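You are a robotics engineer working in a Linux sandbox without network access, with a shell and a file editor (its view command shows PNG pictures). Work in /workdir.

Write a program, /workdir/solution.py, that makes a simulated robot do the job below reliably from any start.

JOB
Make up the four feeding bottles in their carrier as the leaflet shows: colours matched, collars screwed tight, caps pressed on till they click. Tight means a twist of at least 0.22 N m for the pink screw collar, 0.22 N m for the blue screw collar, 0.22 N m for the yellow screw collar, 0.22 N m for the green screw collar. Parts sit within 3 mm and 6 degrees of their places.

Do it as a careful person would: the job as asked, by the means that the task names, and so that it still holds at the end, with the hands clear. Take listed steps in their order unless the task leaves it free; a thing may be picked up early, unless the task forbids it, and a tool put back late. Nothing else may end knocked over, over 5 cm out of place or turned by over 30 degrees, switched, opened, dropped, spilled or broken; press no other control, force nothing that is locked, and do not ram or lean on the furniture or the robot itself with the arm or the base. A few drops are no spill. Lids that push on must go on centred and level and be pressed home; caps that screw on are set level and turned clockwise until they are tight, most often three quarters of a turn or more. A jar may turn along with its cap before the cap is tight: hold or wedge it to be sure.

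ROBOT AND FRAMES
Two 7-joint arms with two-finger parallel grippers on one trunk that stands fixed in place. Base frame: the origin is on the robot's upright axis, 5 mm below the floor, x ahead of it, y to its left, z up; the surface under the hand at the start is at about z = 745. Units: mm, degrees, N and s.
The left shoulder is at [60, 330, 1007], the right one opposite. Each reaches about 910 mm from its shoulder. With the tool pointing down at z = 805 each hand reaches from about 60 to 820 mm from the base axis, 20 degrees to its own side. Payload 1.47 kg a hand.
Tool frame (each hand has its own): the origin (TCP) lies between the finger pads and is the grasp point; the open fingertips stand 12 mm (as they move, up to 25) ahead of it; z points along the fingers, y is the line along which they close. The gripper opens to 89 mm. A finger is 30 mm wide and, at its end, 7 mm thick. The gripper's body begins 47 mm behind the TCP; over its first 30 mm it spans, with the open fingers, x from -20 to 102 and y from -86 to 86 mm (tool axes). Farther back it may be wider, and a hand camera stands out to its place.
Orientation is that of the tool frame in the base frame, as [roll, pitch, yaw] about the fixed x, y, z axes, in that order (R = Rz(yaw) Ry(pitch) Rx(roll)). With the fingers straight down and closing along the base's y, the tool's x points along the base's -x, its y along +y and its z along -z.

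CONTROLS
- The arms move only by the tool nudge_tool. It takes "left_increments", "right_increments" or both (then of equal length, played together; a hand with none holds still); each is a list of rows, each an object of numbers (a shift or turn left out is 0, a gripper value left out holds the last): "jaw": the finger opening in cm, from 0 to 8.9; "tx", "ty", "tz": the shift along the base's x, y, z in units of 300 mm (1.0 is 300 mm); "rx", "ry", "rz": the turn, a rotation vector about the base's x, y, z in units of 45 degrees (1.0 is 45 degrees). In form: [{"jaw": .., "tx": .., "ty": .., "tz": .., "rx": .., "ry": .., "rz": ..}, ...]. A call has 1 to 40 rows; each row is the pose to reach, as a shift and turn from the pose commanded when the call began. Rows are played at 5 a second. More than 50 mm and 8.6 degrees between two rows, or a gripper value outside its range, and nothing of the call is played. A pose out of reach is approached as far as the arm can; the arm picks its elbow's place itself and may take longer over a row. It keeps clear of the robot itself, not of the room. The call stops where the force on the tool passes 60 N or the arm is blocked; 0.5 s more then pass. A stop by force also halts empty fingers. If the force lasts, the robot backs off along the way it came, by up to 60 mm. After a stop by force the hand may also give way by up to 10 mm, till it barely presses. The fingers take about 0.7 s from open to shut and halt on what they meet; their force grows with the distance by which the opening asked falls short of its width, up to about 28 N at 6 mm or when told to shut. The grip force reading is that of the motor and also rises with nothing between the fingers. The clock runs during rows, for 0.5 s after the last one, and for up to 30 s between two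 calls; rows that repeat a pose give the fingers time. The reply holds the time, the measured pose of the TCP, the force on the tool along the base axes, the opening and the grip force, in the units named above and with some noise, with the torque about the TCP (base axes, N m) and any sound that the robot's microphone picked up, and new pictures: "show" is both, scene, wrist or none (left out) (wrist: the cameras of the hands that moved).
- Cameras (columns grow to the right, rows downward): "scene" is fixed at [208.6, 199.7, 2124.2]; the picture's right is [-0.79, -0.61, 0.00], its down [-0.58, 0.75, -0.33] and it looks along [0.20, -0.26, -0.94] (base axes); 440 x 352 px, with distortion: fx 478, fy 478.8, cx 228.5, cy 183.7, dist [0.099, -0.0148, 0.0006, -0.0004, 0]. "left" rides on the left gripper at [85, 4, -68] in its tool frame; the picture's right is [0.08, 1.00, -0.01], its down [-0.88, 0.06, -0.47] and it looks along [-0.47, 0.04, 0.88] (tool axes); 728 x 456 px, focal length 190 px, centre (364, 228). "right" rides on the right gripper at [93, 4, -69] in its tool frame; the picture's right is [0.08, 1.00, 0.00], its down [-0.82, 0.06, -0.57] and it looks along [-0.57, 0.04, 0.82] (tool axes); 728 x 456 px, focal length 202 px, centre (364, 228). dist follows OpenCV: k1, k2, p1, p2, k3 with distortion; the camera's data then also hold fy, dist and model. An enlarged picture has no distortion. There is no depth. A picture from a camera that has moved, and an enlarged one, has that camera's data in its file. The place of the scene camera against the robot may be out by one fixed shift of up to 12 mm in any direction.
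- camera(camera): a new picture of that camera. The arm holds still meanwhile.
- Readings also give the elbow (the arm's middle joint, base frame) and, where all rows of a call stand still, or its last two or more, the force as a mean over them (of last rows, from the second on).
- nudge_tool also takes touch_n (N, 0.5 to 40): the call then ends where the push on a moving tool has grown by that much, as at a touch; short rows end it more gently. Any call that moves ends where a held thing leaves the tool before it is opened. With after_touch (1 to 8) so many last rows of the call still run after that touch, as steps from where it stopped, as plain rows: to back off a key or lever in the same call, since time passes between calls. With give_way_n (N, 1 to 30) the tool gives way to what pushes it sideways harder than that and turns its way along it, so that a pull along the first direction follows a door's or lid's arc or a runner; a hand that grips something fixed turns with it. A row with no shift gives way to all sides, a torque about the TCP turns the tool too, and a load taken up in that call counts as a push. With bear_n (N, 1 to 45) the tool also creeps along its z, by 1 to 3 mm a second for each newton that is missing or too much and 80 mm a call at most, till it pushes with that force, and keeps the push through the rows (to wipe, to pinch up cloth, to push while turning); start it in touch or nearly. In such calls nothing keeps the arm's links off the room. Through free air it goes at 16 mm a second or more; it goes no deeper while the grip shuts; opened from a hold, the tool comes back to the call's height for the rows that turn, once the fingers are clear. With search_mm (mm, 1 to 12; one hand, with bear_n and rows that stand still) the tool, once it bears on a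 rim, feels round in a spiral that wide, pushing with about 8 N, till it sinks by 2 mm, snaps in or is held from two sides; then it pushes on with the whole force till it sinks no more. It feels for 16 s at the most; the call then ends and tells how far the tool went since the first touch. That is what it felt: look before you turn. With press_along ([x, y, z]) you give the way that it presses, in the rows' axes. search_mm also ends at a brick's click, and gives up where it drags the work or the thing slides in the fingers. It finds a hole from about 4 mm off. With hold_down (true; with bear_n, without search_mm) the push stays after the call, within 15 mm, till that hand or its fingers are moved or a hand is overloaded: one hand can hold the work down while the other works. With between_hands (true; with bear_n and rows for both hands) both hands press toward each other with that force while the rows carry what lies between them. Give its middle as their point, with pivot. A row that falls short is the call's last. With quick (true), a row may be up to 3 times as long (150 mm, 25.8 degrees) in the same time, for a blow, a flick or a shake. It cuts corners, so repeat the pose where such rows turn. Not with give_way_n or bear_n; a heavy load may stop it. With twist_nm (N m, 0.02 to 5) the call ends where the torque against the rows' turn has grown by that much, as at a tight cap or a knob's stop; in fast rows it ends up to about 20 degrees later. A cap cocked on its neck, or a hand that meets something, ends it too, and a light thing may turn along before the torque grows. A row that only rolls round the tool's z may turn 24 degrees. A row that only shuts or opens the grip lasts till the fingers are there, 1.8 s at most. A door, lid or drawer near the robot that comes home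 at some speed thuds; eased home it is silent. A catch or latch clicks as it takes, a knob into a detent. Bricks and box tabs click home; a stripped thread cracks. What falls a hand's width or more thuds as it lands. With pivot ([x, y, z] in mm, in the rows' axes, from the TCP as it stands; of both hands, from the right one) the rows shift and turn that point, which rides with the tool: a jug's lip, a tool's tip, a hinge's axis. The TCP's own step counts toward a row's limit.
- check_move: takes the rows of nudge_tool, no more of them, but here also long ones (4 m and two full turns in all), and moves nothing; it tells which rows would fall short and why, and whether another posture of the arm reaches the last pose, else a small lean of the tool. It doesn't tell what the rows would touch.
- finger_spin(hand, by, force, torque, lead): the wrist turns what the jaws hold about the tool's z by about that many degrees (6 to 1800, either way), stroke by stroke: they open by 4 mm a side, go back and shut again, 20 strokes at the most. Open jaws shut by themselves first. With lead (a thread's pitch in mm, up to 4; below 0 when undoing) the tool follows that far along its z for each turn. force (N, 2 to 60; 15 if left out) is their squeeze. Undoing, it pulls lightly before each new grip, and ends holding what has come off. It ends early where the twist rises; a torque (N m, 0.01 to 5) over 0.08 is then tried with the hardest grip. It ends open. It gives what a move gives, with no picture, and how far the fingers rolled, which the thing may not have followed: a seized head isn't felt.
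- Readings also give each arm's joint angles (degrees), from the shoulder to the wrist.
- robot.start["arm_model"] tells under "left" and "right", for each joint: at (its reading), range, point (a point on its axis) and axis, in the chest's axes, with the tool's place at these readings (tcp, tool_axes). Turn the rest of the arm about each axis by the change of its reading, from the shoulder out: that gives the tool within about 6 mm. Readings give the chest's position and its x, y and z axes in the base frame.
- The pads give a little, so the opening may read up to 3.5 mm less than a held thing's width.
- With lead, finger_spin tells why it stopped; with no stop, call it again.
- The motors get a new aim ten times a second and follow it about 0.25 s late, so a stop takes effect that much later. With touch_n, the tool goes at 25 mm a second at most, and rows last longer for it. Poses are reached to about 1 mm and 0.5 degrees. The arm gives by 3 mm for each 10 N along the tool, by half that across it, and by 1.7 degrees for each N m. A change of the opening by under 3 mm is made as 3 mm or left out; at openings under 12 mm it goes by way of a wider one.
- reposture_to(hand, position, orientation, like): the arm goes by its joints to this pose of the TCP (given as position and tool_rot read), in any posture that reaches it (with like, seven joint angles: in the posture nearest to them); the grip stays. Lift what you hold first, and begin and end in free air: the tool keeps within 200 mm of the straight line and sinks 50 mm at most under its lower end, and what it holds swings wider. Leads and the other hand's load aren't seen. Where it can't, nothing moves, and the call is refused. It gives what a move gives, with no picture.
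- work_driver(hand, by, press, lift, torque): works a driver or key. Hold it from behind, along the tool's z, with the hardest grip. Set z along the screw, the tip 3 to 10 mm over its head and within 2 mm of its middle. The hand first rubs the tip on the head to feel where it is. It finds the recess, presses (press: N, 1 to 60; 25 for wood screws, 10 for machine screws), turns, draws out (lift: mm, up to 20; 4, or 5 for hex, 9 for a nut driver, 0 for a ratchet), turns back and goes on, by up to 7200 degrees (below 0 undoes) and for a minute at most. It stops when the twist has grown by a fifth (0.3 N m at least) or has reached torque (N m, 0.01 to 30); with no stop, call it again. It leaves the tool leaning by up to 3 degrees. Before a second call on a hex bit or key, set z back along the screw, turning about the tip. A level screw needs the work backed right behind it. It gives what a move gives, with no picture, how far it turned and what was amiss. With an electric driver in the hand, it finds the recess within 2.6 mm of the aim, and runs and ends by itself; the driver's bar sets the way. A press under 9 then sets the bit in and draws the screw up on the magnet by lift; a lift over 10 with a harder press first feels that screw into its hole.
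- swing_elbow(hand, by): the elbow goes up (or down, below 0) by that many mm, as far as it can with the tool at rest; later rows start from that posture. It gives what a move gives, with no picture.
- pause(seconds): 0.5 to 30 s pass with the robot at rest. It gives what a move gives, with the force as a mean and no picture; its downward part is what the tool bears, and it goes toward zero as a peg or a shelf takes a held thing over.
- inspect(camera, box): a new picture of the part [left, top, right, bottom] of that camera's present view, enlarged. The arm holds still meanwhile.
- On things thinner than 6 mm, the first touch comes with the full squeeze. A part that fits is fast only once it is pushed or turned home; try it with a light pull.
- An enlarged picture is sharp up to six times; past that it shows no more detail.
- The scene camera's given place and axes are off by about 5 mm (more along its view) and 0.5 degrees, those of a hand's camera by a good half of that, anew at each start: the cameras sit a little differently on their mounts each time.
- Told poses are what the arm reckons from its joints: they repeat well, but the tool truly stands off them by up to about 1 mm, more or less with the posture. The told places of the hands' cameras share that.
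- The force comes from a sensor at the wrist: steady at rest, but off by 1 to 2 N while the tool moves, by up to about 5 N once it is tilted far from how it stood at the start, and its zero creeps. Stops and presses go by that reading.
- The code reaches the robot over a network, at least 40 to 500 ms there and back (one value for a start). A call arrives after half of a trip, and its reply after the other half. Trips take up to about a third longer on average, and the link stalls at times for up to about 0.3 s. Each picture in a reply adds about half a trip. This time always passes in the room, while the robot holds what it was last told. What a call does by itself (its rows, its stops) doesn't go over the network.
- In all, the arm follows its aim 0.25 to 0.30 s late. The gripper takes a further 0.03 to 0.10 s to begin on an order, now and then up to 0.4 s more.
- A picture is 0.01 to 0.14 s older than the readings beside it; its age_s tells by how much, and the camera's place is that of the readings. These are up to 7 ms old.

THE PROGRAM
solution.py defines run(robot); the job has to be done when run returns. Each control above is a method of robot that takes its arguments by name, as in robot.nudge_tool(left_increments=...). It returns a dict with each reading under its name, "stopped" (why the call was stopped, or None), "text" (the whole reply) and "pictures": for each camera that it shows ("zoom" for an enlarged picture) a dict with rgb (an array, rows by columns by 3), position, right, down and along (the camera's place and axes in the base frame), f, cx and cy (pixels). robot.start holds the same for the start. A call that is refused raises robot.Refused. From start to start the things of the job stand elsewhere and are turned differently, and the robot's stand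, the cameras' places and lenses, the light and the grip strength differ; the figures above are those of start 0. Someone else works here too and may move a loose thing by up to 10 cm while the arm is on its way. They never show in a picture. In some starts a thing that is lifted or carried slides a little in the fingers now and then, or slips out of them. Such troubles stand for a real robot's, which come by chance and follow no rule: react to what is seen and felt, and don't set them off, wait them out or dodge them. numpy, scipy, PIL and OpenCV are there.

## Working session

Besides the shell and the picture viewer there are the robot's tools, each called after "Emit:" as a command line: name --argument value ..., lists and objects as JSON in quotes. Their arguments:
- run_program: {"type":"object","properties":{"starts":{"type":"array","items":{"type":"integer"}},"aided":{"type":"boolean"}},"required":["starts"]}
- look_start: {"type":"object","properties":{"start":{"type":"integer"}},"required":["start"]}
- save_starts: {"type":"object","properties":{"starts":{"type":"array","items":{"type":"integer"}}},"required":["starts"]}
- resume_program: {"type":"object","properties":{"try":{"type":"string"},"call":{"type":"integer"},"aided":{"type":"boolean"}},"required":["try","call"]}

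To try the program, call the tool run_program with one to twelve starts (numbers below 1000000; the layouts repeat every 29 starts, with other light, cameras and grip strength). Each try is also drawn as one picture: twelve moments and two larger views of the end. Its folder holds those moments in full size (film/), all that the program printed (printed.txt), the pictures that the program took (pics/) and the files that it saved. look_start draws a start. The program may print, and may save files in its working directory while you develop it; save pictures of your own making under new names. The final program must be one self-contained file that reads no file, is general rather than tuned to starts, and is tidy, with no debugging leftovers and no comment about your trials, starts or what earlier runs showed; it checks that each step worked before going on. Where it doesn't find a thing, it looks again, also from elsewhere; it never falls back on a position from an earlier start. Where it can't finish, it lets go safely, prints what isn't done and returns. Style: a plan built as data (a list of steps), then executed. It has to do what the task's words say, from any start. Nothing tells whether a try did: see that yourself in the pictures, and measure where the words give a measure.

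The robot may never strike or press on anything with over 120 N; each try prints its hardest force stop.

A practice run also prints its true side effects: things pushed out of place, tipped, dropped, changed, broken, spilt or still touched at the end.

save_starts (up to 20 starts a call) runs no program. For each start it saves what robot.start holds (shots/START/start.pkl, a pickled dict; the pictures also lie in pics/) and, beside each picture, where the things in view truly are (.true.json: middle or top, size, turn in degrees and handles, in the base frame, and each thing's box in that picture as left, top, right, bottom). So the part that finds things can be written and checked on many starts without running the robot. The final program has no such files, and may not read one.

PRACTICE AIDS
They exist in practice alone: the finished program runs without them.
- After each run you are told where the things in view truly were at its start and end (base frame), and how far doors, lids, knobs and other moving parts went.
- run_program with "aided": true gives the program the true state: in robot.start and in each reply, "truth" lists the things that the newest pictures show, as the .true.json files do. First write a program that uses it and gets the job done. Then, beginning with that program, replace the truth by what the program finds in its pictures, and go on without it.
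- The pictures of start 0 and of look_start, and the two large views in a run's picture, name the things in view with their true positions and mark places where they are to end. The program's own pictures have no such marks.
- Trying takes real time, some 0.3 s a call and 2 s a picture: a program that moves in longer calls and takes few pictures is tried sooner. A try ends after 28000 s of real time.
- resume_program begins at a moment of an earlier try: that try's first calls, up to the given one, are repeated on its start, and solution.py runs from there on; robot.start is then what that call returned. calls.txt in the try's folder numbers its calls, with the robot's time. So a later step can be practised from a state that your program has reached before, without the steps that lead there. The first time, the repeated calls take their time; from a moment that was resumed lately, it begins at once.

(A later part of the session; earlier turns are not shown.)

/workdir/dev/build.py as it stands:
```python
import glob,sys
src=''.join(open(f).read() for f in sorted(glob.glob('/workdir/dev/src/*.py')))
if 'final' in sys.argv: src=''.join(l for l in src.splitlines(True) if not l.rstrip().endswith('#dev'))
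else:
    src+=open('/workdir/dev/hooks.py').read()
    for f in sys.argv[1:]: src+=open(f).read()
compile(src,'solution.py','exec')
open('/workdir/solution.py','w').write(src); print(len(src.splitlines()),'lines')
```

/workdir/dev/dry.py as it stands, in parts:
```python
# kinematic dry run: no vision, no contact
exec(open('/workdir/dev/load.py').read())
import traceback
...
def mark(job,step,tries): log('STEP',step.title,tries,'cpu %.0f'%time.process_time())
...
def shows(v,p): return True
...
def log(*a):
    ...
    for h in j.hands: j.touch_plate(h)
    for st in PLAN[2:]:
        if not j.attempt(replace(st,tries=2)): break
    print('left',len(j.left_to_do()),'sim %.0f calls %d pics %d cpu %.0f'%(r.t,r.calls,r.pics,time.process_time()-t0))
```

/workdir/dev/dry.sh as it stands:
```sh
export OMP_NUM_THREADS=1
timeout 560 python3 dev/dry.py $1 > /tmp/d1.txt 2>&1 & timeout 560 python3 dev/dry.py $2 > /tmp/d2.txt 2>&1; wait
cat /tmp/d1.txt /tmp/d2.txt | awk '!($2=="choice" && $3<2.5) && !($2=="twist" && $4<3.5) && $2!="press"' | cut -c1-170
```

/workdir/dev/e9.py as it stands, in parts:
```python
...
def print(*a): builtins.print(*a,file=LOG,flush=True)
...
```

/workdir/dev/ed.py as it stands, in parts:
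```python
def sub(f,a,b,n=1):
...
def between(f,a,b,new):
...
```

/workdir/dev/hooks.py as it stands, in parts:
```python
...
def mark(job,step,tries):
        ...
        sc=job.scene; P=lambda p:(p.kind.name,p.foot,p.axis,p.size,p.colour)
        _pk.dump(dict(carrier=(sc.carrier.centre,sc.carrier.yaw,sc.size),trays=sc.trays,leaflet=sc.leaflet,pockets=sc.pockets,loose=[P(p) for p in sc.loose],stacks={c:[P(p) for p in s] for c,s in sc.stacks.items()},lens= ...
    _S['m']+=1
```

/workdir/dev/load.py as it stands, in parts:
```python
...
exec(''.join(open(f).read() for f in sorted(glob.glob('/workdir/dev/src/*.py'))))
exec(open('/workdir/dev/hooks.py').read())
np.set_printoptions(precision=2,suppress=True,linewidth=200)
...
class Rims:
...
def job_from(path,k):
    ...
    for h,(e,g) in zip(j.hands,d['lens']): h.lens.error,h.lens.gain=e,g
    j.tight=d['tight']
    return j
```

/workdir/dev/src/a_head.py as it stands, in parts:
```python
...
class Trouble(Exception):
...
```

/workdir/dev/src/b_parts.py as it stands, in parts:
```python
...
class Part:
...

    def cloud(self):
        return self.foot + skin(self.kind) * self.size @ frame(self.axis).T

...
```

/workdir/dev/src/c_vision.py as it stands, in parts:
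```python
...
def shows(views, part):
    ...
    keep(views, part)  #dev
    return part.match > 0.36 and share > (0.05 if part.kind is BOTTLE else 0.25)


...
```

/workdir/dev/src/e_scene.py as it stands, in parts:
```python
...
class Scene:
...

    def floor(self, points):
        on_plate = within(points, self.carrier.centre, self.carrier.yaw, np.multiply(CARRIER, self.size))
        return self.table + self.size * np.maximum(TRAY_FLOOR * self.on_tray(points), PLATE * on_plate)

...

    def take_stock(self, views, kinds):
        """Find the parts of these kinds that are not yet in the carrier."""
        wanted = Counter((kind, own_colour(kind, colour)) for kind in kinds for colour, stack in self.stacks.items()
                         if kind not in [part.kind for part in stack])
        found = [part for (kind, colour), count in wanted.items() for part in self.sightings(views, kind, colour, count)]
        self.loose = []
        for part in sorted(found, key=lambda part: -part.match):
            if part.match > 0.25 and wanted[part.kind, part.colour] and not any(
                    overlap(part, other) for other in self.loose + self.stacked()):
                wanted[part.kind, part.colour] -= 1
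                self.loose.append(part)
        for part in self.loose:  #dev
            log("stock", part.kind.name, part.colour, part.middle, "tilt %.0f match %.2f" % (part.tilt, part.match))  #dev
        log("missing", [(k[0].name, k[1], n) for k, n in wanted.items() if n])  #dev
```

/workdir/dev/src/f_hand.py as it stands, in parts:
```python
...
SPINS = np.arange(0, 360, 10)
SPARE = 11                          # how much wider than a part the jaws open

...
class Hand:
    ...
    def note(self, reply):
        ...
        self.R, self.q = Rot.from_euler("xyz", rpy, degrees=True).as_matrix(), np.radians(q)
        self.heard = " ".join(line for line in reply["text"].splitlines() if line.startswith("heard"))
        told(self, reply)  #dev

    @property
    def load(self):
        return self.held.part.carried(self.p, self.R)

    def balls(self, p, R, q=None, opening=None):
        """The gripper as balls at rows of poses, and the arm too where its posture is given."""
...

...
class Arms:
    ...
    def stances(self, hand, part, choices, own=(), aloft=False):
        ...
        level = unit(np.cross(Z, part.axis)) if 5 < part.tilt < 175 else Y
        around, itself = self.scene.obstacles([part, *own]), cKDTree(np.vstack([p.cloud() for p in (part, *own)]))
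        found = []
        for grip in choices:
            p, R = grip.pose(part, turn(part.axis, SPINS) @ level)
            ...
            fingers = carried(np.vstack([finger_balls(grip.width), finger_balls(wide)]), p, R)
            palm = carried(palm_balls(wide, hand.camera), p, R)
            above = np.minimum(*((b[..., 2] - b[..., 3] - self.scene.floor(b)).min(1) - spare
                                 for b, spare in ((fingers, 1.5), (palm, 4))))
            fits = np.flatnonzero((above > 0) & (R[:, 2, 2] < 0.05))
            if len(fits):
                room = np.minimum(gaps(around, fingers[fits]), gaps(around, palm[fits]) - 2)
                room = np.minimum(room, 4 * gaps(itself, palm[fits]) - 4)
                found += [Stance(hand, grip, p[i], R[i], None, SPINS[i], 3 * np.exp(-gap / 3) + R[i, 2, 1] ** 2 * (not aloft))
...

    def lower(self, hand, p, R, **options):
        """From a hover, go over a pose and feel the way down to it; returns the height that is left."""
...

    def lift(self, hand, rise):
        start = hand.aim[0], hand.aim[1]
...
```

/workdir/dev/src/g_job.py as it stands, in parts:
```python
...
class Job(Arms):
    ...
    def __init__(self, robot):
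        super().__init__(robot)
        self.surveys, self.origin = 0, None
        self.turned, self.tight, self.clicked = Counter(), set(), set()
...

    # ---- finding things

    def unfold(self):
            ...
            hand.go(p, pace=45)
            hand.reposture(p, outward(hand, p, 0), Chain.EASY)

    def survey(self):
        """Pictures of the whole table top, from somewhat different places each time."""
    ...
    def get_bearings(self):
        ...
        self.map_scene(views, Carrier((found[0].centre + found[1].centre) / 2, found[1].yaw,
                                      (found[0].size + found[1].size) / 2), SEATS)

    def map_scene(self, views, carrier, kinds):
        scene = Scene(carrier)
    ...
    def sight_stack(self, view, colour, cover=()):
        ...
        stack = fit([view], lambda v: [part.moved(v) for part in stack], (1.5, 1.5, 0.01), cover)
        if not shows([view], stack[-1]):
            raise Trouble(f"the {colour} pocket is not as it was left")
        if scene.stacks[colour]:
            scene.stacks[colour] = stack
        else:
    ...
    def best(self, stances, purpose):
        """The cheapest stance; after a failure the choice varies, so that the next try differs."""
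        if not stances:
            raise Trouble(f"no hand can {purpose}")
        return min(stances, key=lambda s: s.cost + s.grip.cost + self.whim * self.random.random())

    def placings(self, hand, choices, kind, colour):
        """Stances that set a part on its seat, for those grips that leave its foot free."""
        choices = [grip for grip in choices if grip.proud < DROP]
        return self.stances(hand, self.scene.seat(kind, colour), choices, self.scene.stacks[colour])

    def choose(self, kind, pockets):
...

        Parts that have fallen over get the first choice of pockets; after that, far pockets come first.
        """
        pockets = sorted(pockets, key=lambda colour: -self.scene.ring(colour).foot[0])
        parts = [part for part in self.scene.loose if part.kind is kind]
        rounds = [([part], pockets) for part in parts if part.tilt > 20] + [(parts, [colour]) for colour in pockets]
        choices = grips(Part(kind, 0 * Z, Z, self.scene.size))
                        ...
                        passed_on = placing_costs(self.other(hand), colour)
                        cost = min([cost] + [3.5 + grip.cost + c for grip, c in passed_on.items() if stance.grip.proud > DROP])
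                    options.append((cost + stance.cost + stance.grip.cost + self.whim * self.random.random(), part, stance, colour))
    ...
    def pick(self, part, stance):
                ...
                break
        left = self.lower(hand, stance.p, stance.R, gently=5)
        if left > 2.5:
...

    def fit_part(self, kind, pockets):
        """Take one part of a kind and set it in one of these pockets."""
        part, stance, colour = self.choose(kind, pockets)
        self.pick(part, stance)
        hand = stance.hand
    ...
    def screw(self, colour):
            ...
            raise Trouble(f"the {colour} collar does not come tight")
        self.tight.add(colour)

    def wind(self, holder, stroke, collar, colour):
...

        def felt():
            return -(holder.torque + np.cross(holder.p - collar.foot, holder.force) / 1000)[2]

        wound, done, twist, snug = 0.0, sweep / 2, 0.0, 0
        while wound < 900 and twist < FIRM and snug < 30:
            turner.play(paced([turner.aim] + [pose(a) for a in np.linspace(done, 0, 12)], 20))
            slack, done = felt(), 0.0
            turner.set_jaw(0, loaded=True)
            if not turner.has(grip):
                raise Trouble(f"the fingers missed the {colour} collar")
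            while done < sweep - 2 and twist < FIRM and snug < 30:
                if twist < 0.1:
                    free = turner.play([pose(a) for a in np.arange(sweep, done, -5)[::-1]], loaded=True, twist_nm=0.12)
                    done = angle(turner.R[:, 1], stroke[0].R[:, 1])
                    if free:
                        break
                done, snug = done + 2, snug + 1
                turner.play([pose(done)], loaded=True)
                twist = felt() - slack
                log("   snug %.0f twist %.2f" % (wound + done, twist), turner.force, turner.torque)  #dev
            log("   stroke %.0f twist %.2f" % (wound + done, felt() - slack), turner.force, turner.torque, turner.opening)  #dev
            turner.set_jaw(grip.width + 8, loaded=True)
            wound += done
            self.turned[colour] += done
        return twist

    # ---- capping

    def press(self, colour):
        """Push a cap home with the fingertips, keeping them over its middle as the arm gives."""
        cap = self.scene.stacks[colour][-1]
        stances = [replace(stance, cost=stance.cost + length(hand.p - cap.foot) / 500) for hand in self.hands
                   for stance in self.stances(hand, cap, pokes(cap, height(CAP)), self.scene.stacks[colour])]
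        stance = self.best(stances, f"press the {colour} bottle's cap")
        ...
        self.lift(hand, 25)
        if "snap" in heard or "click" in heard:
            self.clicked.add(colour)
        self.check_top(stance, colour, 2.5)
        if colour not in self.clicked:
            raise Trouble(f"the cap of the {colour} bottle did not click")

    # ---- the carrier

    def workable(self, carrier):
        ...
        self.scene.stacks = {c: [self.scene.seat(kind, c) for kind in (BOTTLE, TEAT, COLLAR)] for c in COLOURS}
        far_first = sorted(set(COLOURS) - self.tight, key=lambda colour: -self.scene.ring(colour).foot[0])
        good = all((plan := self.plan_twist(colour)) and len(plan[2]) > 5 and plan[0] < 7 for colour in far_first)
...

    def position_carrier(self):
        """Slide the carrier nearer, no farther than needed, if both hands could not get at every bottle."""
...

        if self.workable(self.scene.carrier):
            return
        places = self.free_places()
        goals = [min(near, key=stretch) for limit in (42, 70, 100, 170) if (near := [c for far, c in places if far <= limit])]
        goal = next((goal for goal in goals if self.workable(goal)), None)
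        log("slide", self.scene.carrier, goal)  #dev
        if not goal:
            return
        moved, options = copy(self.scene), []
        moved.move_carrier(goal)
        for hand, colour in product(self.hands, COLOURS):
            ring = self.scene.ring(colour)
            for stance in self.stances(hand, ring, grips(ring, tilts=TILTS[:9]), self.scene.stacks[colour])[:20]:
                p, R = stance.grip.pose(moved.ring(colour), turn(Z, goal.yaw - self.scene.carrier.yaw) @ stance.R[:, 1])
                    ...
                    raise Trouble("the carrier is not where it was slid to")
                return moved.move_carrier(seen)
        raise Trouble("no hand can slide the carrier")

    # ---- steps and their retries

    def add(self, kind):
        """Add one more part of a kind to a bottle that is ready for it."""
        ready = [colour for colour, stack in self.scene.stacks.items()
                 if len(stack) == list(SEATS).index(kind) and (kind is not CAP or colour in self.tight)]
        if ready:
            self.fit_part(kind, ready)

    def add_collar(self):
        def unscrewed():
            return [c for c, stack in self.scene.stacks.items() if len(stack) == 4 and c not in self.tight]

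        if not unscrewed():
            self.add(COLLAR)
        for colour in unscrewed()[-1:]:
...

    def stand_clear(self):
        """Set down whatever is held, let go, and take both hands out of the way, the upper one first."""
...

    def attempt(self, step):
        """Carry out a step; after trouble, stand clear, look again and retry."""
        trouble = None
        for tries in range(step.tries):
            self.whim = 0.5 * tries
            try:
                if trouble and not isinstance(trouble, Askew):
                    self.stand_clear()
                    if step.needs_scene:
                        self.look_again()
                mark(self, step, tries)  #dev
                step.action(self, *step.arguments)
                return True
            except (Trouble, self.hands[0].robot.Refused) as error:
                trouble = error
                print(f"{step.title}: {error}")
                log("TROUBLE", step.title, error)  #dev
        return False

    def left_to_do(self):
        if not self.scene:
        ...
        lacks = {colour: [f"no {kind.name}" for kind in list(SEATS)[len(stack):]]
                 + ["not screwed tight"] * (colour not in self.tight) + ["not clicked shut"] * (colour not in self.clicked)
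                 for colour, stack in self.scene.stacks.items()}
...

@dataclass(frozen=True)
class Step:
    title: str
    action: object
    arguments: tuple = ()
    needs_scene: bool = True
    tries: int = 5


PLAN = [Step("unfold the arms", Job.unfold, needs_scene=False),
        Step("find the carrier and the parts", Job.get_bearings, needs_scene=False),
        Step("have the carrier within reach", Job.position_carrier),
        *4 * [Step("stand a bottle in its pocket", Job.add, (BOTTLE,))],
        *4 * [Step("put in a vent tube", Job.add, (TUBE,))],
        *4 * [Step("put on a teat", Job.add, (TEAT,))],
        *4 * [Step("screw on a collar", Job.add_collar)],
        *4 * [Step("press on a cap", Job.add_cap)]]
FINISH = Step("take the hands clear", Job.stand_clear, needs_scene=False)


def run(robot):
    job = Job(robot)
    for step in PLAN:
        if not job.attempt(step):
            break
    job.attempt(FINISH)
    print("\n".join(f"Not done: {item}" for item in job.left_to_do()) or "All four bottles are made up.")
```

View /workdir/pics/a.png

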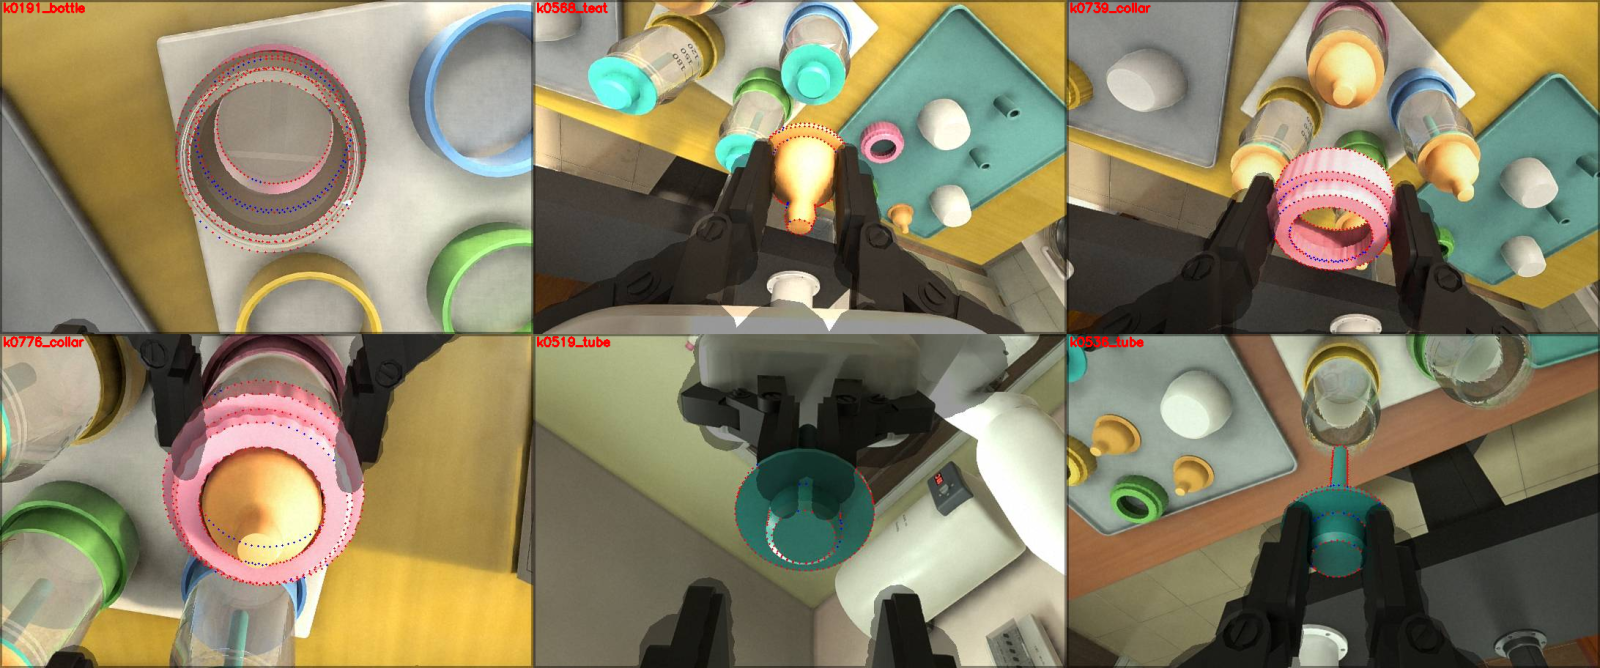

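```bash
cd /workdir && python3 - <<'EOF'
exec(open('dev/ed.py').read())
sub('c','''    return part.match > 0.36 and share > (0.05 if part.kind is BOTTLE else 0.25)''','''    return part.match + 0.4 * min(share, 0.3) > 0.48''')
sub('f','''        self.heard = " ".join(''','''        self.reply, self.heard = reply, " ".join(''')
# approach along the tool for parts that have fallen over
sub('f','''        around, itself = self.scene.obstacles([part, *own]), cKDTree(np.vstack([p.cloud() for p in (part, *own)]))
        found = []
''','''        around, stack = self.scene.obstacles([part, *own]), cKDTree(np.vstack([p.cloud() for p in (part, *own)]))
        itself, found = cKDTree(part.cloud()), []
''')
sub('f','''            palm = carried(palm_balls(wide, hand.camera), p, R)
''','''            palm = palm_balls(wide, hand.camera)
            palm = carried(np.vstack([palm, palm - [0, 0, RUN_UP, 0]]) if part.fallen and not aloft else palm, p, R)
''')
sub('f','''            if len(fits):
''','''            if len(fits) and gaps(itself, fingers[:1])[0] > -1.5:
''')
sub('f','4 * gaps(itself, palm[fits]) - 4','4 * gaps(stack, palm[fits]) - 4')
sub('f','''SPARE = 11 ''','''RUN_UP = 45                         # from how far a hand goes along its fingers to a part that has fallen over
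SPARE = 11 ''')
between('f','    def lower(','    def lift(','''    def lower(self, hand, p, R, way=Z, **options):
        """From a hover, go over a pose and feel down to it, lastly against a way; returns what is left to go."""
        entry = p + way * RUN_UP
        path = [hand.aim, (np.r_[entry[:2], hand.aim[0][2]], R)] + [(entry, R)] * bool(way[2] < 0.999)
        if not hand.play(paced(path, 20)):
            self.check_load(hand)
            raise Trouble(f"the {hand.side} hand did not get over its goal")
        left = hand.feel(p, R, way, **options)
        self.check_load(hand)
        return left

''')
sub('b','''    def cloud(self):''','''    @property
    def fallen(self):
        return self.tilt > 20

    def cloud(self):''')
sub('g','part.tilt > 20','part.fallen',0)
sub('g','left = self.lower(hand, stance.p, stance.R, gently=5)','left = self.lower(hand, stance.p, stance.R, -stance.R[:, 2] if part.fallen else Z, gently=5)')
sub('g','if grip.proud < DROP]\n        return','if grip.proud < DROP and grip.part.axis[2] < -0.2]\n        return')
sub('g','if stance.grip.proud > DROP])','if stance.grip.proud > 10])')
between('g','        def felt():','    # ---- capping','''        def felt():
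            """The twists about the collar's axis that the two hands feel."""
            holder.note(turner.reply)
            return np.array([sign * (hand.torque + np.cross(hand.p - collar.foot, hand.force) / 1000)[2]
                             for hand, sign in ((turner, 1), (holder, -1))])

        def finished():
            return max(twists) >= FIRM or sum(twist >= TIGHT for twist in twists) > 3 or len(twists) > 30

        wound, done, twists = 0.0, sweep / 2, [0.0]
        while wound < 800 and not finished():
            turner.play(paced([turner.aim] + [pose(a) for a in np.linspace(done, 0, 12)], 20))
            slack, done = felt(), 0.0
            turner.set_jaw(0, loaded=True)
            if not turner.has(grip):
                raise Trouble(f"the fingers missed the {colour} collar")
            while done < sweep - 2 and not finished():
                if twists[-1] < 0.1:
                    free = turner.play([pose(a) for a in np.arange(sweep, done, -4)[::-1]], loaded=True, twist_nm=0.1)
                    done = angle(turner.R[:, 1], stroke[0].R[:, 1])
                    if free:
                        break
                done += 2
                turner.play([pose(done)], loaded=True)
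                twists.append((felt() - slack).min())
                log("   snug %.0f twist %.2f %.2f" % (wound + done, *(felt() - slack)), turner.force)  #dev
            log("   stroke %.0f twist %.2f %.2f" % (wound + done, *(felt() - slack)), turner.force, turner.opening)  #dev
            turner.set_jaw(grip.width + 8, loaded=True)
            wound += done
            self.turned[colour] += done
        return max(twists)

''')
# state-driven plan
between('g','    # ---- steps and their retries','    def stand_clear','''    # ---- steps and their retries

    def lacking(self, kind):
        """The pockets whose stacks have no part of a kind yet."""
        return [colour for colour, stack in self.scene.stacks.items() if len(stack) <= list(SEATS).index(kind)]

    def add_fastened(self, kind, fasten):
        """Fasten a collar or cap that is on its seat, or else set the next one there."""
        loose = [colour for colour in COLOURS if colour not in self.lacking(kind) + self.fast[kind]]
        if loose:
            fasten(self, loose[0])
        else:
            self.add(kind)

''')
between('g','    def fit_part(','        self.pick(part','''    def add(self, kind):
        """Take one part of a kind and set it in a pocket that lacks it."""
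        part, stance, colour = self.choose(kind, self.lacking(kind))
''')
between('g','    def attempt(self','    def left_to_do','''    def attempt(self, step):
        """Make one move toward a step's goal. After trouble, stand clear and look again first."""
        try:
            if self.troubles and not isinstance(self.troubles[-1], Askew):
                self.stand_clear()
                if self.oriented:
                    self.look_again()
                self.troubles[-1] = Askew()
            else:
                mark(self, step, len(self.troubles))  #dev
                step.action(self, *step.arguments)
                self.troubles = []
        except (Trouble, self.hands[0].robot.Refused) as trouble:
            self.troubles.append(trouble)
            print(f"{step.title}: {trouble}")
            log("TROUBLE", step.title, trouble)  #dev

''')
between('g','@dataclass(frozen=True)\nclass Step',None,'''@dataclass(frozen=True)
class Step:
    title: str
    done: object            # tells from a job whether the step's goal holds
    action: object          # a method of Job that brings the goal nearer
    arguments: tuple = ()


PLAN = [Step("unfold the arms", lambda job: job.unfolded, Job.unfold),
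        Step("find the carrier and the parts", lambda job: job.oriented, Job.get_bearings),
        Step("have the carrier within reach", Job.carrier_is_positioned, Job.position_carrier),
        Step("stand the bottles in their pockets", lambda job: not job.lacking(BOTTLE), Job.add, (BOTTLE,)),
        Step("put in the vent tubes", lambda job: not job.lacking(TUBE), Job.add, (TUBE,)),
        Step("put on the teats", lambda job: not job.lacking(TEAT), Job.add, (TEAT,)),
        Step("screw on the collars", lambda job: len(job.fast[COLLAR]) == 4, Job.add_fastened, (COLLAR, Job.screw)),
        Step("press on the caps", lambda job: len(job.fast[CAP]) == 4, Job.add_fastened, (CAP, Job.press))]
MOST_MOVES, MOST_TROUBLES = 90, 6


def run(robot):
    job = Job(robot)
    for _ in range(MOST_MOVES):
        step = next((step for step in PLAN if not step.done(job)), None)
        if not step or len(job.troubles) >= MOST_TROUBLES:
            break
        job.attempt(step)
    job.finish()
    print("\\n".join(f"Not done: {item}" for item in job.left_to_do()) or "All four bottles are made up.")
''')
sub('g','''    def left_to_do(self):''','''    def finish(self):
        for _ in range(3):
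            try:
                return self.stand_clear()
            except (Trouble, self.hands[0].robot.Refused) as trouble:
                print(f"take the hands clear: {trouble}")

    def left_to_do(self):''')
between('g','        self.surveys, self.origin = 0, None','    # ---- finding things','''        self.unfolded = self.oriented = False
        self.surveys, self.origin, self.positioned = 0, None, None
        self.turned, self.fast = Counter(), {COLLAR: [], CAP: []}
        self.troubles, self.random = [], np.random.default_rng(0)

    def whim(self):
        """A random cost that grows with each failure, so that the next try differs from the last."""
        return 0.5 * len(self.troubles) * self.random.random()

''')
sub('g','self.whim * self.random.random()','self.whim()',0)
sub('g','''        """The cheapest stance; after a failure the choice varies, so that the next try differs."""
''','')
sub('g','''outward(hand, p, 0), Chain.EASY)
''','''outward(hand, p, 0), Chain.EASY)
        self.unfolded = True
''')
sub('g','''(found[0].size + found[1].size) / 2), SEATS)
''','''(found[0].size + found[1].size) / 2), SEATS)
        self.oriented = True
''')
sub('g','self.tight.add(colour)','self.fast[COLLAR].append(colour)')
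sub('g','set(COLOURS) - self.tight','set(COLOURS) - set(self.fast[COLLAR])')
sub('g','(colour not in self.tight)','(colour not in self.fast[COLLAR])')
sub('g','(colour not in self.clicked)','(colour not in self.fast[CAP])')
between('g','''        if "snap" in heard or "click" in heard:
            self.clicked''','    # ---- the carrier','''        self.check_top(stance, colour, 2.5)
        if "snap" not in heard and "click" not in heard:
            raise Trouble(f"the cap of the {colour} bottle did not click")
        self.fast[CAP].append(colour)

''')
sub('g','''    def position_carrier(self):''','''    def carrier_is_positioned(self):
        unmoved = self.positioned and length(self.positioned.centre - self.scene.carrier.centre) < 15
        return unmoved or len(self.fast[COLLAR]) == 4

    def position_carrier(self):''')
between('g','''        if self.workable(self.scene.carrier):
            return''','        moved, options = copy','''        places = self.free_places()
        goals = [min(near, key=stretch) for limit in (42, 70, 100, 170) if (near := [c for far, c in places if far <= limit])]
        goal = next((goal for goal in [self.scene.carrier, *goals] if self.workable(goal)), self.scene.carrier)
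        if goal is self.scene.carrier:
            self.positioned = goal
            return
        log("slide", self.scene.carrier, goal)  #dev
''')
sub('g','''                return moved.move_carrier(seen)''','''                self.positioned = seen
                return moved.move_carrier(seen)''')
sub('g','grips(ring, tilts=TILTS[:9])','grips(ring)')
sub('g','''        if not shows([view], stack[-1]):
''','''        if not shows([view], stack[-1]):
            if scene.stacks[colour] and colour not in self.fast.get(stack[-1].kind, ()):
                scene.stacks[colour].pop()
''')
between('e','    def take_stock','        for part in self.loose:  #dev','''    def take_stock(self, views, kinds):
        """Find the parts of these kinds that are not known to be in the carrier, on the table or on their seats."""
        wanted = Counter((kind, own_colour(kind, colour)) for kind in kinds for colour, stack in self.stacks.items()
                         if kind not in [part.kind for part in stack])
        found = [part for (kind, colour), count in wanted.items() for part in self.sightings(views, kind, colour, count)
                 if not any(overlap(part, other) for other in self.stacked())]
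        for colour, stack in self.stacks.items():
            for seat in [self.seat(kind, colour) for kind in list(SEATS)[len(stack):][:bool(stack)]]:
                near = sorted(views, key=lambda view: -view.trust(seat.middle))[:3]
                part = refit(near, seat, (3, 3, 3), 5, self.stacked())
                found += [replace(part, match=part.match - 0.15)] * bool(shows(near, part))
        self.loose = []
        for part in sorted(found, key=lambda part: -part.match):
            if part.match > 0.25 and wanted[part.kind, part.colour] and not any(overlap(part, p) for p in self.loose):
                wanted[part.kind, part.colour] -= 1
                self.loose.append(part)
''')
sub('dev/hooks.py','tight=job.tight',"tight=job.fast[COLLAR]")
sub('dev/load.py',"j.tight=d['tight']","j.fast[COLLAR]=list(d['tight']); j.unfolded=j.oriented=True")
between('dev/dry.py',"    for st in PLAN[2:]:","    print('left'",'''    while (st:=next((s for s in PLAN if not s.done(j)),None)) and len(j.troubles)<2: j.attempt(st)
''')
EOF
bash dev/dry.sh "8 19 1 23 0" "14 5 17 18 7"; python3 dev/build.py
```

```text
===== 8
 182.2 choice 6.75 [776.61 301.13 741.35] 72.42 left 58.00 8.07 0 0.36 pink
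 200.0 handover [ 483.13   20.53 1028.51] [-0.19 -0.06 -0.98] [ 452.55  -37.43 1059.54] [ 0.32  0.69 -0.64] [32.99 15.49 -0.87 86.43  8.78 85.68 89.96] [ 32.7  -21.45  -1
left 0 sim 846 calls 325 pics 74 cpu 52
===== 19
left 0 sim 821 calls 319 pics 72 cpu 48
===== 1
  31.2 slide Carrier(centre=array([713.65, -65.8 , 741.7 ]), yaw=np.float64(-103.77823133712191), size=np.float64(1.05972248193806), match=0.0) Carrier(centre=array([673.
 453.0 twist pink 3.79 left [-0.   -0.98 -0.17] [723.88  -1.11 830.14] [   5.02   68.74    7.98   59.26   80.85   73.09 -126.28] turner tilt 22.00 6
 526.1 twist blue 4.46 right [ 0.    0.98 -0.17] [ 720.86 -113.51  830.14] [  -6.01   66.17    7.94   63.79   74.82   81.24 -128.65] turner tilt 40.00 6
left 0 sim 862 calls 324 pics 74 cpu 46
===== 23
  30.0 slide Carrier(centre=array([706.84,  92.69, 746.05]), yaw=np.float64(24.49647443515054), size=np.float64(0.9914532836165497), match=0.0) Carrier(centre=array([666.
 431.8 twist green 3.72 right [ 0.    0.98 -0.17] [717.32  34.49 830.08] [   8.25   68.71    7.93   59.33   82.87   70.6  -126.37] turner tilt 32.00 8
 503.9 twist blue 4.12 left [-0.   -1.   -0.05] [707.   143.32 827.62] [ -10.22   68.02    8.42   65.43   77.3    87.8  -132.7 ] turner tilt 32.00 6
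left 0 sim 830 calls 322 pics 74 cpu 43
===== 0
left 0 sim 833 calls 320 pics 72 cpu 45
===== 14
 159.6 choice 4.78 [851.17 477.59 827.82] 179.47 left 148.00 8.23 170 0.13 green
 172.0 handover [ 471.51   20.64 1034.77] [-0.18 -0.97 -0.18] [ 470.    -51.87 1056.76] [ 0.    0.94 -0.34] [  9.01   7.95   0.82 122.49  81.56  83.92  69.01] [ 10.22  -5
 212.2 choice 8.27 [ 715.87 -200.71  755.77] 74.22 right 82.00 44.52 180 2.20 yellow
 224.0 handover [ 477.29   15.63 1065.28] [ 0.22  0.48 -0.85] [ 487.87   38.32 1073.36] [-0.32 -0.69 -0.64] [ 35.9   -7.47  -0.74 119.86  23.26  41.54 -43.78] [ 12.74   9
 470.1 twist pink 4.07 left [-0.17 -0.97 -0.17] [685.66 158.68 836.01] [ -10.61   68.18    8.04   58.92   65.48   93.53 -128.07] turner tilt 32.00 6
left 0 sim 869 calls 329 pics 76 cpu 57
===== 5
 178.4 choice 6.92 [754.28 481.66 809.41] 135.98 left 82.00 8.05 0 0.51 green
 196.2 handover [ 476.87    9.74 1053.73] [-0.34 -0.49 -0.8 ] [ 470.    -41.17 1071.82] [ 0.    0.77 -0.64] [22.11 12.18  0.02 93.15 35.81 84.96 97.  ] [ 18.37  -8.97  -0
left 0 sim 849 calls 326 pics 74 cpu 55
===== 17
 158.4 choice 4.21 [713.41 363.4  817.29] 157.35 left 180.00 7.98 150 0.20 blue
 170.6 handover [ 470.     17.69 1031.89] [ 0. -1. -0.] [ 470.    -53.16 1031.89] [ 0.  1. -0.] [  9.72   5.52   0.63 132.84  97.71  83.12   1.18] [  4.21   4.7    0.55 1
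left 0 sim 857 calls 327 pics 74 cpu 54
===== 18
left 0 sim 827 calls 324 pics 72 cpu 49
===== 7
 185.4 choice 3.84 [ 642.1  -164.08  756.65] 81.67 left 58.00 43.57 20 0.90 green
left 0 sim 812 calls 316 pics 72 cpu 46
1760 lines
```

```bash
cd /workdir && python3 - <<'EOF'
exec(open('dev/ed.py').read())
sub('g','''        Parts that have fallen over get the first choice of pockets; after that, far pockets come first.
''','''        A part that sits badly in the carrier comes first, then those that have fallen over, then far pockets.
''')
sub('g','''        rounds = [([part], pockets) for part in parts if part.fallen]''','''        parts = [part for part in parts if self.scene.on_carrier(part.middle)] or parts
        rounds = [([part], pockets) for part in parts if part.fallen]''')
sub('e','''    def floor(self, points):
        on_plate = within(points, self.carrier.centre, self.carrier.yaw, np.multiply(CARRIER, self.size))
        return self.table + self.size * np.maximum(TRAY_FLOOR * self.on_tray(points), PLATE * on_plate)''','''    def on_carrier(self, points):
        return within(points, self.carrier.centre, self.carrier.yaw, np.multiply(CARRIER, self.size))

    def floor(self, points):
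        return self.table + self.size * np.maximum(TRAY_FLOOR * self.on_tray(points), PLATE * self.on_carrier(points))''')
EOF
python3 dev/build.py
```

```text
1763 lines
```

Emit:
run_program --starts '[0,5,8,14,16,23]'

```text
start 0: the program did not end by itself; ended at 139 s after 50 calls; force stops 0; side effects: none; picture: runs/015_start0/film.png
truly, at the start (base frame, mm): bottle carrier middle [597.0, -92.0, 764.0], turned -107.0 degrees; pink feeding bottle middle [685.0, 91.0, 808.0], turned 176.0 degrees; vent tube middle [678.0, 184.0, 790.0], turned -57.0 degrees; latex teat middle [547.0, 180.0, 770.0], turned 160.0 degrees; blue feeding bottle middle [642.0, -289.0, 808.0], turned -137.0 degrees; vent tube middle [628.0, 132.0, 790.0], turned -80.0 degrees; latex teat middle [468.0, 119.0, 770.0], turned -125.0 degrees; yellow feeding bottle middle [686.0, 255.0, 808.0], turned 19.0 degrees; vent tube middle [657.0, -408.0, 764.0], turned -23.0 degrees; latex teat middle [519.0, -357.0, 770.0], turned 152.0 degrees; green feeding bottle middle [631.0, -509.0, 808.0], turned 166.0 degrees; vent tube middle [569.0, -410.0, 790.0], turned 117.0 degrees; latex teat middle [403.0, -407.0, 770.0], turned -157.0 degrees; pink screw collar middle [529.0, -291.0, 762.0], turned -56.0 degrees; teat cap middle [616.0, 210.0, 771.0], turned -95.0 degrees; blue screw collar middle [531.0, 276.0, 762.0], turned 90.0 degrees
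truly, at the end (base frame, mm): bottle carrier middle [597.0, -92.0, 764.0], turned -107.0 degrees; pink feeding bottle middle [685.0, 91.0, 808.0], turned 176.0 degrees; vent tube middle [678.0, 184.0, 790.0], turned -57.0 degrees; latex teat middle [547.0, 180.0, 770.0], turned 160.0 degrees; blue feeding bottle middle [642.0, -289.0, 808.0], turned -137.0 degrees; vent tube middle [628.0, 132.0, 790.0], turned -80.0 degrees; latex teat middle [468.0, 119.0, 770.0], turned -125.0 degrees; yellow feeding bottle middle [686.0, 255.0, 808.0], turned 19.0 degrees; vent tube middle [657.0, -408.0, 764.0], turned -23.0 degrees; latex teat middle [519.0, -357.0, 770.0], turned 152.0 degrees; green feeding bottle middle [631.0, -509.0, 808.0], turned 166.0 degrees; vent tube middle [569.0, -410.0, 790.0], turned 117.0 degrees; latex teat middle [403.0, -407.0, 770.0], turned -157.0 degrees; pink screw collar middle [529.0, -291.0, 762.0], turned -56.0 degrees; teat cap middle [616.0, 210.0, 771.0], turned -95.0 degrees; blue screw collar middle [531.0, 276.0, 762.0], turned 90.0 degrees

start 5: the program ran to its end; ended at 1050 s after 379 calls; force stops 0; side effects: fb teat3 on the floor; picture: runs/015_start5/film.png
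truly, at the start (base frame, mm): bottle carrier middle [493.0, 119.0, 766.0], turned -81.0 degrees; pink feeding bottle middle [627.0, -248.0, 808.0], turned 73.0 degrees; vent tube middle [726.0, 480.0, 782.0], turned 70.0 degrees; latex teat middle [457.0, 430.0, 771.0], turned 65.0 degrees; blue feeding bottle middle [629.0, -78.0, 808.0], turned 24.0 degrees; vent tube middle [538.0, 370.0, 791.0], turned -160.0 degrees; latex teat middle [380.0, 408.0, 771.0], turned 62.0 degrees; yellow feeding bottle middle [583.0, 328.0, 808.0], turned 28.0 degrees; vent tube middle [740.0, -169.0, 762.0], turned -172.0 degrees; latex teat middle [496.0, -141.0, 771.0], turned 112.0 degrees; green feeding bottle middle [588.0, 521.0, 808.0], turned 45.0 degrees; vent tube middle [568.0, -201.0, 791.0], turned 91.0 degrees; latex teat middle [413.0, -181.0, 771.0], turned 70.0 degrees; pink screw collar middle [400.0, 481.0, 763.0], turned -149.0 degrees; teat cap middle [556.0, 453.0, 773.0], turned -171.0 degrees; blue screw collar middle [486.0, -46.0, 763.0], turned 6.0 degrees
truly, at the end (base frame, mm): bottle carrier middle [493.0, 119.0, 766.0], turned -81.0 degrees; pink feeding bottle middle [532.0, 172.0, 814.0], turned 123.0 degrees; vent tube middle [453.0, 65.0, 846.0], turned -117.0 degrees; latex teat middle [389.0, 542.0, 775.0], turned 175.0 degrees; blue feeding bottle middle [547.0, 79.0, 814.0], turned 43.0 degrees; vent tube middle [547.0, 79.0, 846.0], turned 160.0 degrees; latex teat middle [532.0, 172.0, 893.0], turned 42.0 degrees; yellow feeding bottle middle [438.0, 158.0, 814.0], turned 18.0 degrees; vent tube middle [532.0, 172.0, 846.0], turned -166.0 degrees; latex teat middle [546.0, 80.0, 893.0], turned 102.0 degrees; green feeding bottle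 middle [453.0, 65.0, 814.0], turned -5.0 degrees; vent tube middle [439.0, 158.0, 846.0], turned 121.0 degrees; latex teat middle [-492.0, 547.0, 20.0], turned 36.0 degrees; pink screw collar middle [400.0, 481.0, 763.0], turned -149.0 degrees; teat cap middle [556.0, 453.0, 773.0], turned -171.0 degrees; blue screw collar middle [486.0, -46.0, 763.0], turned 6.0 degrees
put on the teats: the teat slipped out of the left hand
put on the teats: the teat slipped out of the left hand
put on the teats: the fingers missed the teat
put on the teats: the teat is not where it was seen
put on the teats: the teat is not where it was seen
put on the teats: the teat is not where it was seen
put on the teats: the teat is not where it was seen
put on the teats: the teat is not where it was seen
Not done: the pink pocket (no collar, no cap, not screwed tight, not clicked shut)
Not done: the blue pocket (no collar, no cap, not screwed tight, not clicked shut)
Not done: the green pocket (no teat, no collar, no cap, not screwed tight, not clicked shut)
Not done: the yellow pocket (no teat, no collar, no cap, not screwed tight, not clicked shut)

start 8: the program ran to its end; ended at 802 s after 345 calls; force stops 10, the hardest at 77 N; side effects: fb bottle blue is still touched; fb collar yellow is still touched; fb left hangs over the edge; picture: runs/015_start8/film.png
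truly, at the start (base frame, mm): bottle carrier middle [610.0, -1.0, 754.0], turned 101.0 degrees; pink feeding bottle middle [652.0, 204.0, 796.0], turned -87.0 degrees; vent tube middle [740.0, 291.0, 752.0], turned -77.0 degrees; latex teat middle [570.0, 334.0, 759.0], turned 166.0 degrees; blue feeding bottle middle [703.0, 403.0, 796.0], turned -72.0 degrees; vent tube middle [618.0, 301.0, 779.0], turned 6.0 degrees; latex teat middle [472.0, 316.0, 759.0], turned 126.0 degrees; yellow feeding bottle middle [659.0, -339.0, 796.0], turned 169.0 degrees; vent tube middle [810.0, -237.0, 750.0], turned 26.0 degrees; latex teat middle [492.0, -273.0, 759.0], turned -55.0 degrees; green feeding bottle middle [637.0, -170.0, 796.0], turned 149.0 degrees; vent tube middle [561.0, -317.0, 779.0], turned -67.0 degrees; latex teat middle [428.0, -305.0, 759.0], turned -81.0 degrees; pink screw collar middle [424.0, -228.0, 751.0], turned -124.0 degrees; teat cap middle [623.0, 372.0, 761.0], turned -94.0 degrees; blue screw collar middle [512.0, -198.0, 751.0], turned -34.0 degrees
truly, at the end (base frame, mm): bottle carrier middle [639.0, 388.0, 754.0], turned 137.0 degrees; pink feeding bottle middle [642.0, 320.0, 802.0], turned -61.0 degrees; vent tube middle [559.0, 375.0, 838.0], turned 97.0 degrees; latex teat middle [638.0, 480.0, 883.0], turned 161.0 degrees; blue feeding bottle middle [565.0, 380.0, 807.0], turned -72.0 degrees; vent tube middle [642.0, 320.0, 834.0], turned 2.0 degrees; latex teat middle [551.0, 368.0, 883.0], turned 176.0 degrees; yellow feeding bottle middle [624.0, 408.0, 801.0], turned -118.0 degrees; vent tube middle [637.0, 470.0, 838.0], turned 135.0 degrees; latex teat middle [564.0, 438.0, 843.0], turned 23.0 degrees; green feeding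 bottle middle [637.0, 464.0, 806.0], turned -133.0 degrees; vent tube middle [599.0, 420.0, 818.0], turned 27.0 degrees; latex teat middle [641.0, 319.0, 880.0], turned -15.0 degrees; pink screw collar middle [424.0, -228.0, 751.0], turned -124.0 degrees; teat cap middle [448.0, 614.0, 761.0], turned -39.0 degrees; blue screw collar middle [512.0, -198.0, 751.0], turned -34.0 degrees
put in the vent tubes: no hand can take the tube
put in the vent tubes: the pink pocket is not as it was left
screw on the collars: the yellow pocket is not as it was left
put on the teats: the left hand was held up on its way
put on the teats: the left hand did not reach its goal
put on the teats: the left hand did not reach its goal
put on the teats: the left hand did not reach its goal
put on the teats: the left hand did not reach its goal
take the hands clear: the left hand did not reach its goal
take the hands clear: the left hand did not reach its goal
take the hands clear: the left hand did not reach its goal
Not done: the pink pocket (no collar, no cap, not screwed tight, not clicked shut)
Not done: the blue pocket (no collar, no cap, not screwed tight, not clicked shut)
Not done: the green pocket (no collar, no cap, not screwed tight, not clicked shut)
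Not done: the yellow pocket (no teat, no collar, no cap, not screwed tight, not clicked shut)

start 14: the program ran to its end; ended at 932 s after 336 calls; force stops 0; side effects: fb teat1 on the floor; picture: runs/015_start14/film.png
truly, at the start (base frame, mm): bottle carrier middle [635.0, 103.0, 767.0], turned -91.0 degrees; pink feeding bottle middle [761.0, -110.0, 810.0], turned 1.0 degrees; vent tube middle [852.0, 477.0, 788.0], turned -81.0 degrees; latex teat middle [588.0, 384.0, 772.0], turned 106.0 degrees; blue feeding bottle middle [773.0, 306.0, 810.0], turned 71.0 degrees; vent tube middle [686.0, 324.0, 792.0], turned 41.0 degrees; latex teat middle [540.0, 306.0, 772.0], turned -148.0 degrees; yellow feeding bottle middle [759.0, -286.0, 810.0], turned -86.0 degrees; vent tube middle [754.0, -206.0, 767.0], turned 85.0 degrees; latex teat middle [620.0, -199.0, 772.0], turned 95.0 degrees; green feeding bottle middle [751.0, 484.0, 810.0], turned 93.0 degrees; vent tube middle [685.0, -228.0, 792.0], turned -173.0 degrees; latex teat middle [528.0, -231.0, 772.0], turned -82.0 degrees; pink screw collar middle [639.0, -96.0, 764.0], turned 137.0 degrees; teat cap middle [682.0, 403.0, 774.0], turned 122.0 degrees; blue screw collar middle [566.0, -131.0, 764.0], turned 167.0 degrees
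truly, at the end (base frame, mm): bottle carrier middle [635.0, 103.0, 767.0], turned -91.0 degrees; pink feeding bottle middle [684.0, 150.0, 816.0], turned 21.0 degrees; vent tube middle [585.0, 56.0, 849.0], turned 20.0 degrees; latex teat middle [589.0, 384.0, 772.0], turned 106.0 degrees; blue feeding bottle middle [682.0, 54.0, 816.0], turned 31.0 degrees; vent tube middle [685.0, 151.0, 849.0], turned 31.0 degrees; latex teat middle [-240.0, 141.0, 21.0], turned -132.0 degrees; yellow feeding bottle middle [587.0, 152.0, 816.0], turned -47.0 degrees; vent tube middle [587.0, 153.0, 849.0], turned 101.0 degrees; latex teat middle [620.0, -199.0, 772.0], turned 95.0 degrees; green feeding bottle middle [585.0, 55.0, 816.0], turned 45.0 degrees; vent tube middle [682.0, 54.0, 849.0], turned -154.0 degrees; latex teat middle [528.0, -231.0, 772.0], turned -82.0 degrees; pink screw collar middle [638.0, -96.0, 764.0], turned 137.0 degrees; teat cap middle [682.0, 402.0, 774.0], turned 122.0 degrees; blue screw collar middle [566.0, -131.0, 764.0], turned 167.0 degrees
put in the vent tubes: the tube is not seen in the fingers
put on the teats: the teat slipped out of the left hand
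put on the teats: the teat is not where it was seen
put on the teats: the teat is not where it was seen
put on the teats: the teat is not where it was seen
put on the teats: the teat is not where it was seen
put on the teats: the teat is not where it was seen
Not done: the pink pocket (no teat, no collar, no cap, not screwed tight, not clicked shut)
Not done: the blue pocket (no teat, no collar, no cap, not screwed tight, not clicked shut)
Not done: the green pocket (no teat, no collar, no cap, not screwed tight, not clicked shut)
Not done: the yellow pocket (no teat, no collar, no cap, not screwed tight, not clicked shut)

start 16: the program ran to its end; ended at 1691 s after 770 calls; force stops 0; side effects: none; picture: runs/015_start16/film.png
truly, at the start (base frame, mm): bottle carrier middle [695.0, -58.0, 752.0], turned 7.0 degrees; pink feeding bottle middle [731.0, 104.0, 794.0], turned 49.0 degrees; vent tube middle [784.0, 213.0, 752.0], turned -18.0 degrees; latex teat middle [614.0, 248.0, 757.0], turned -45.0 degrees; blue feeding bottle middle [708.0, -247.0, 794.0], turned 67.0 degrees; vent tube middle [678.0, 175.0, 776.0], turned -46.0 degrees; latex teat middle [555.0, 258.0, 757.0], turned -56.0 degrees; yellow feeding bottle middle [691.0, -403.0, 794.0], turned 104.0 degrees; vent tube middle [759.0, -321.0, 753.0], turned 80.0 degrees; latex teat middle [551.0, -329.0, 757.0], turned 23.0 degrees; green feeding bottle middle [792.0, 299.0, 794.0], turned -158.0 degrees; vent tube middle [607.0, -365.0, 776.0], turned 127.0 degrees; latex teat middle [503.0, -373.0, 757.0], turned 126.0 degrees; pink screw collar middle [556.0, -268.0, 750.0], turned 59.0 degrees; teat cap middle [720.0, 260.0, 759.0], turned -45.0 degrees;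 blue screw collar middle [495.0, -303.0, 750.0], turned -47.0 degrees
truly, at the end (base frame, mm): bottle carrier middle [695.0, -57.0, 752.0], turned 7.0 degrees; pink feeding bottle middle [643.0, -16.0, 800.0], turned 37.0 degrees; vent tube middle [734.0, -5.0, 831.0], turned 37.0 degrees; latex teat middle [734.0, -5.0, 877.0], turned -65.0 degrees; blue feeding bottle middle [735.0, -6.0, 800.0], turned 96.0 degrees; vent tube middle [655.0, -109.0, 831.0], turned -73.0 degrees; latex teat middle [643.0, -16.0, 877.0], turned -73.0 degrees; yellow feeding bottle middle [654.0, -108.0, 800.0], turned 139.0 degrees; vent tube middle [643.0, -16.0, 831.0], turned 144.0 degrees; latex teat middle [655.0, -108.0, 877.0], turned 104.0 degrees; green feeding bottle middle [746.0, -97.0, 800.0], turned 173.0 degrees; vent tube middle [746.0, -98.0, 831.0], turned 148.0 degrees; latex teat middle [746.0, -98.0, 877.0], turned 178.0 degrees; pink screw collar middle [643.0, -16.0, 856.0], turned 172.0 degrees; teat cap middle [735.0, -6.0, 881.0], turned -65.0 degrees; blue screw collar middle [735.0, -6.0, 856.0], turned 70.0 degrees
press on the caps: the cap of the green bottle did not click
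press on the caps: the cap of the blue bottle did not click
All four bottles are made up.

start 23: the program ran to its end; ended at 1127 s after 485 calls; force stops 0; side effects: none; picture: runs/015_start23/film.png
truly, at the start (base frame, mm): bottle carrier middle [707.0, 93.0, 762.0], turned 24.0 degrees; pink feeding bottle middle [700.0, 526.0, 803.0], turned 50.0 degrees; vent tube middle [691.0, 420.0, 786.0], turned 105.0 degrees; latex teat middle [584.0, 400.0, 767.0], turned -55.0 degrees; blue feeding bottle middle [757.0, -82.0, 803.0], turned 153.0 degrees; vent tube middle [656.0, 379.0, 786.0], turned -81.0 degrees; latex teat middle [509.0, 369.0, 767.0], turned -141.0 degrees; yellow feeding bottle middle [819.0, -216.0, 803.0], turned 23.0 degrees; vent tube middle [795.0, -157.0, 786.0], turned 19.0 degrees; latex teat middle [679.0, -227.0, 767.0], turned -143.0 degrees; green feeding bottle middle [727.0, 361.0, 803.0], turned 94.0 degrees; vent tube middle [749.0, -216.0, 786.0], turned 137.0 degrees; latex teat middle [640.0, -268.0, 767.0], turned -166.0 degrees; pink screw collar middle [562.0, 485.0, 760.0], turned 20.0 degrees; teat cap middle [638.0, 455.0, 769.0], turned 88.0 degrees; blue screw collar middle [514.0, 431.0, 760.0], turned 49.0 degrees
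truly, at the end (base frame, mm): bottle carrier middle [671.0, 95.0, 762.0], turned 4.0 degrees; pink feeding bottle middle [623.0, 136.0, 809.0], turned 0.0 degrees; vent tube middle [720.0, 52.0, 840.0], turned 66.0 degrees; latex teat middle [720.0, 52.0, 884.0], turned -115.0 degrees; blue feeding bottle middle [713.0, 144.0, 809.0], turned 162.0 degrees; vent tube middle [713.0, 143.0, 840.0], turned -111.0 degrees; latex teat middle [713.0, 143.0, 884.0], turned -92.0 degrees; yellow feeding bottle middle [621.0, -237.0, 803.0], turned 83.0 degrees; vent tube middle [622.0, 137.0, 840.0], turned 49.0 degrees; latex teat middle [621.0, -237.0, 878.0], turned -112.0 degrees; green feeding bottle middle [720.0, 53.0, 809.0], turned 94.0 degrees; vent tube middle [621.0, -237.0, 834.0], turned 137.0 degrees; latex teat middle [623.0, 137.0, 884.0], turned -106.0 degrees; pink screw collar middle [562.0, 485.0, 760.0], turned 20.0 degrees; teat cap middle [638.0, 455.0, 769.0], turned 88.0 degrees; blue screw collar middle [713.0, 144.0, 864.0], turned -118.0 degrees
stand the bottles in their pockets: the bottle of the yellow bottle sits askew
screw on the collars: the yellow pocket is not as it was left
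put on the teats: the right hand was held up on its way
put on the teats: the right hand was held up on its way
put on the teats: no teat was found that a hand can take
put on the teats: no teat was found that a hand can take
put on the teats: no hand can take the teat
Not done: the pink pocket (no collar, no cap, not screwed tight, not clicked shut)
Not done: the blue pocket (no cap, not clicked shut)
Not done: the green pocket (no cap, not clicked shut)
Not done: the yellow pocket (no teat, no collar, no cap, not screwed tight, not clicked shut)
```

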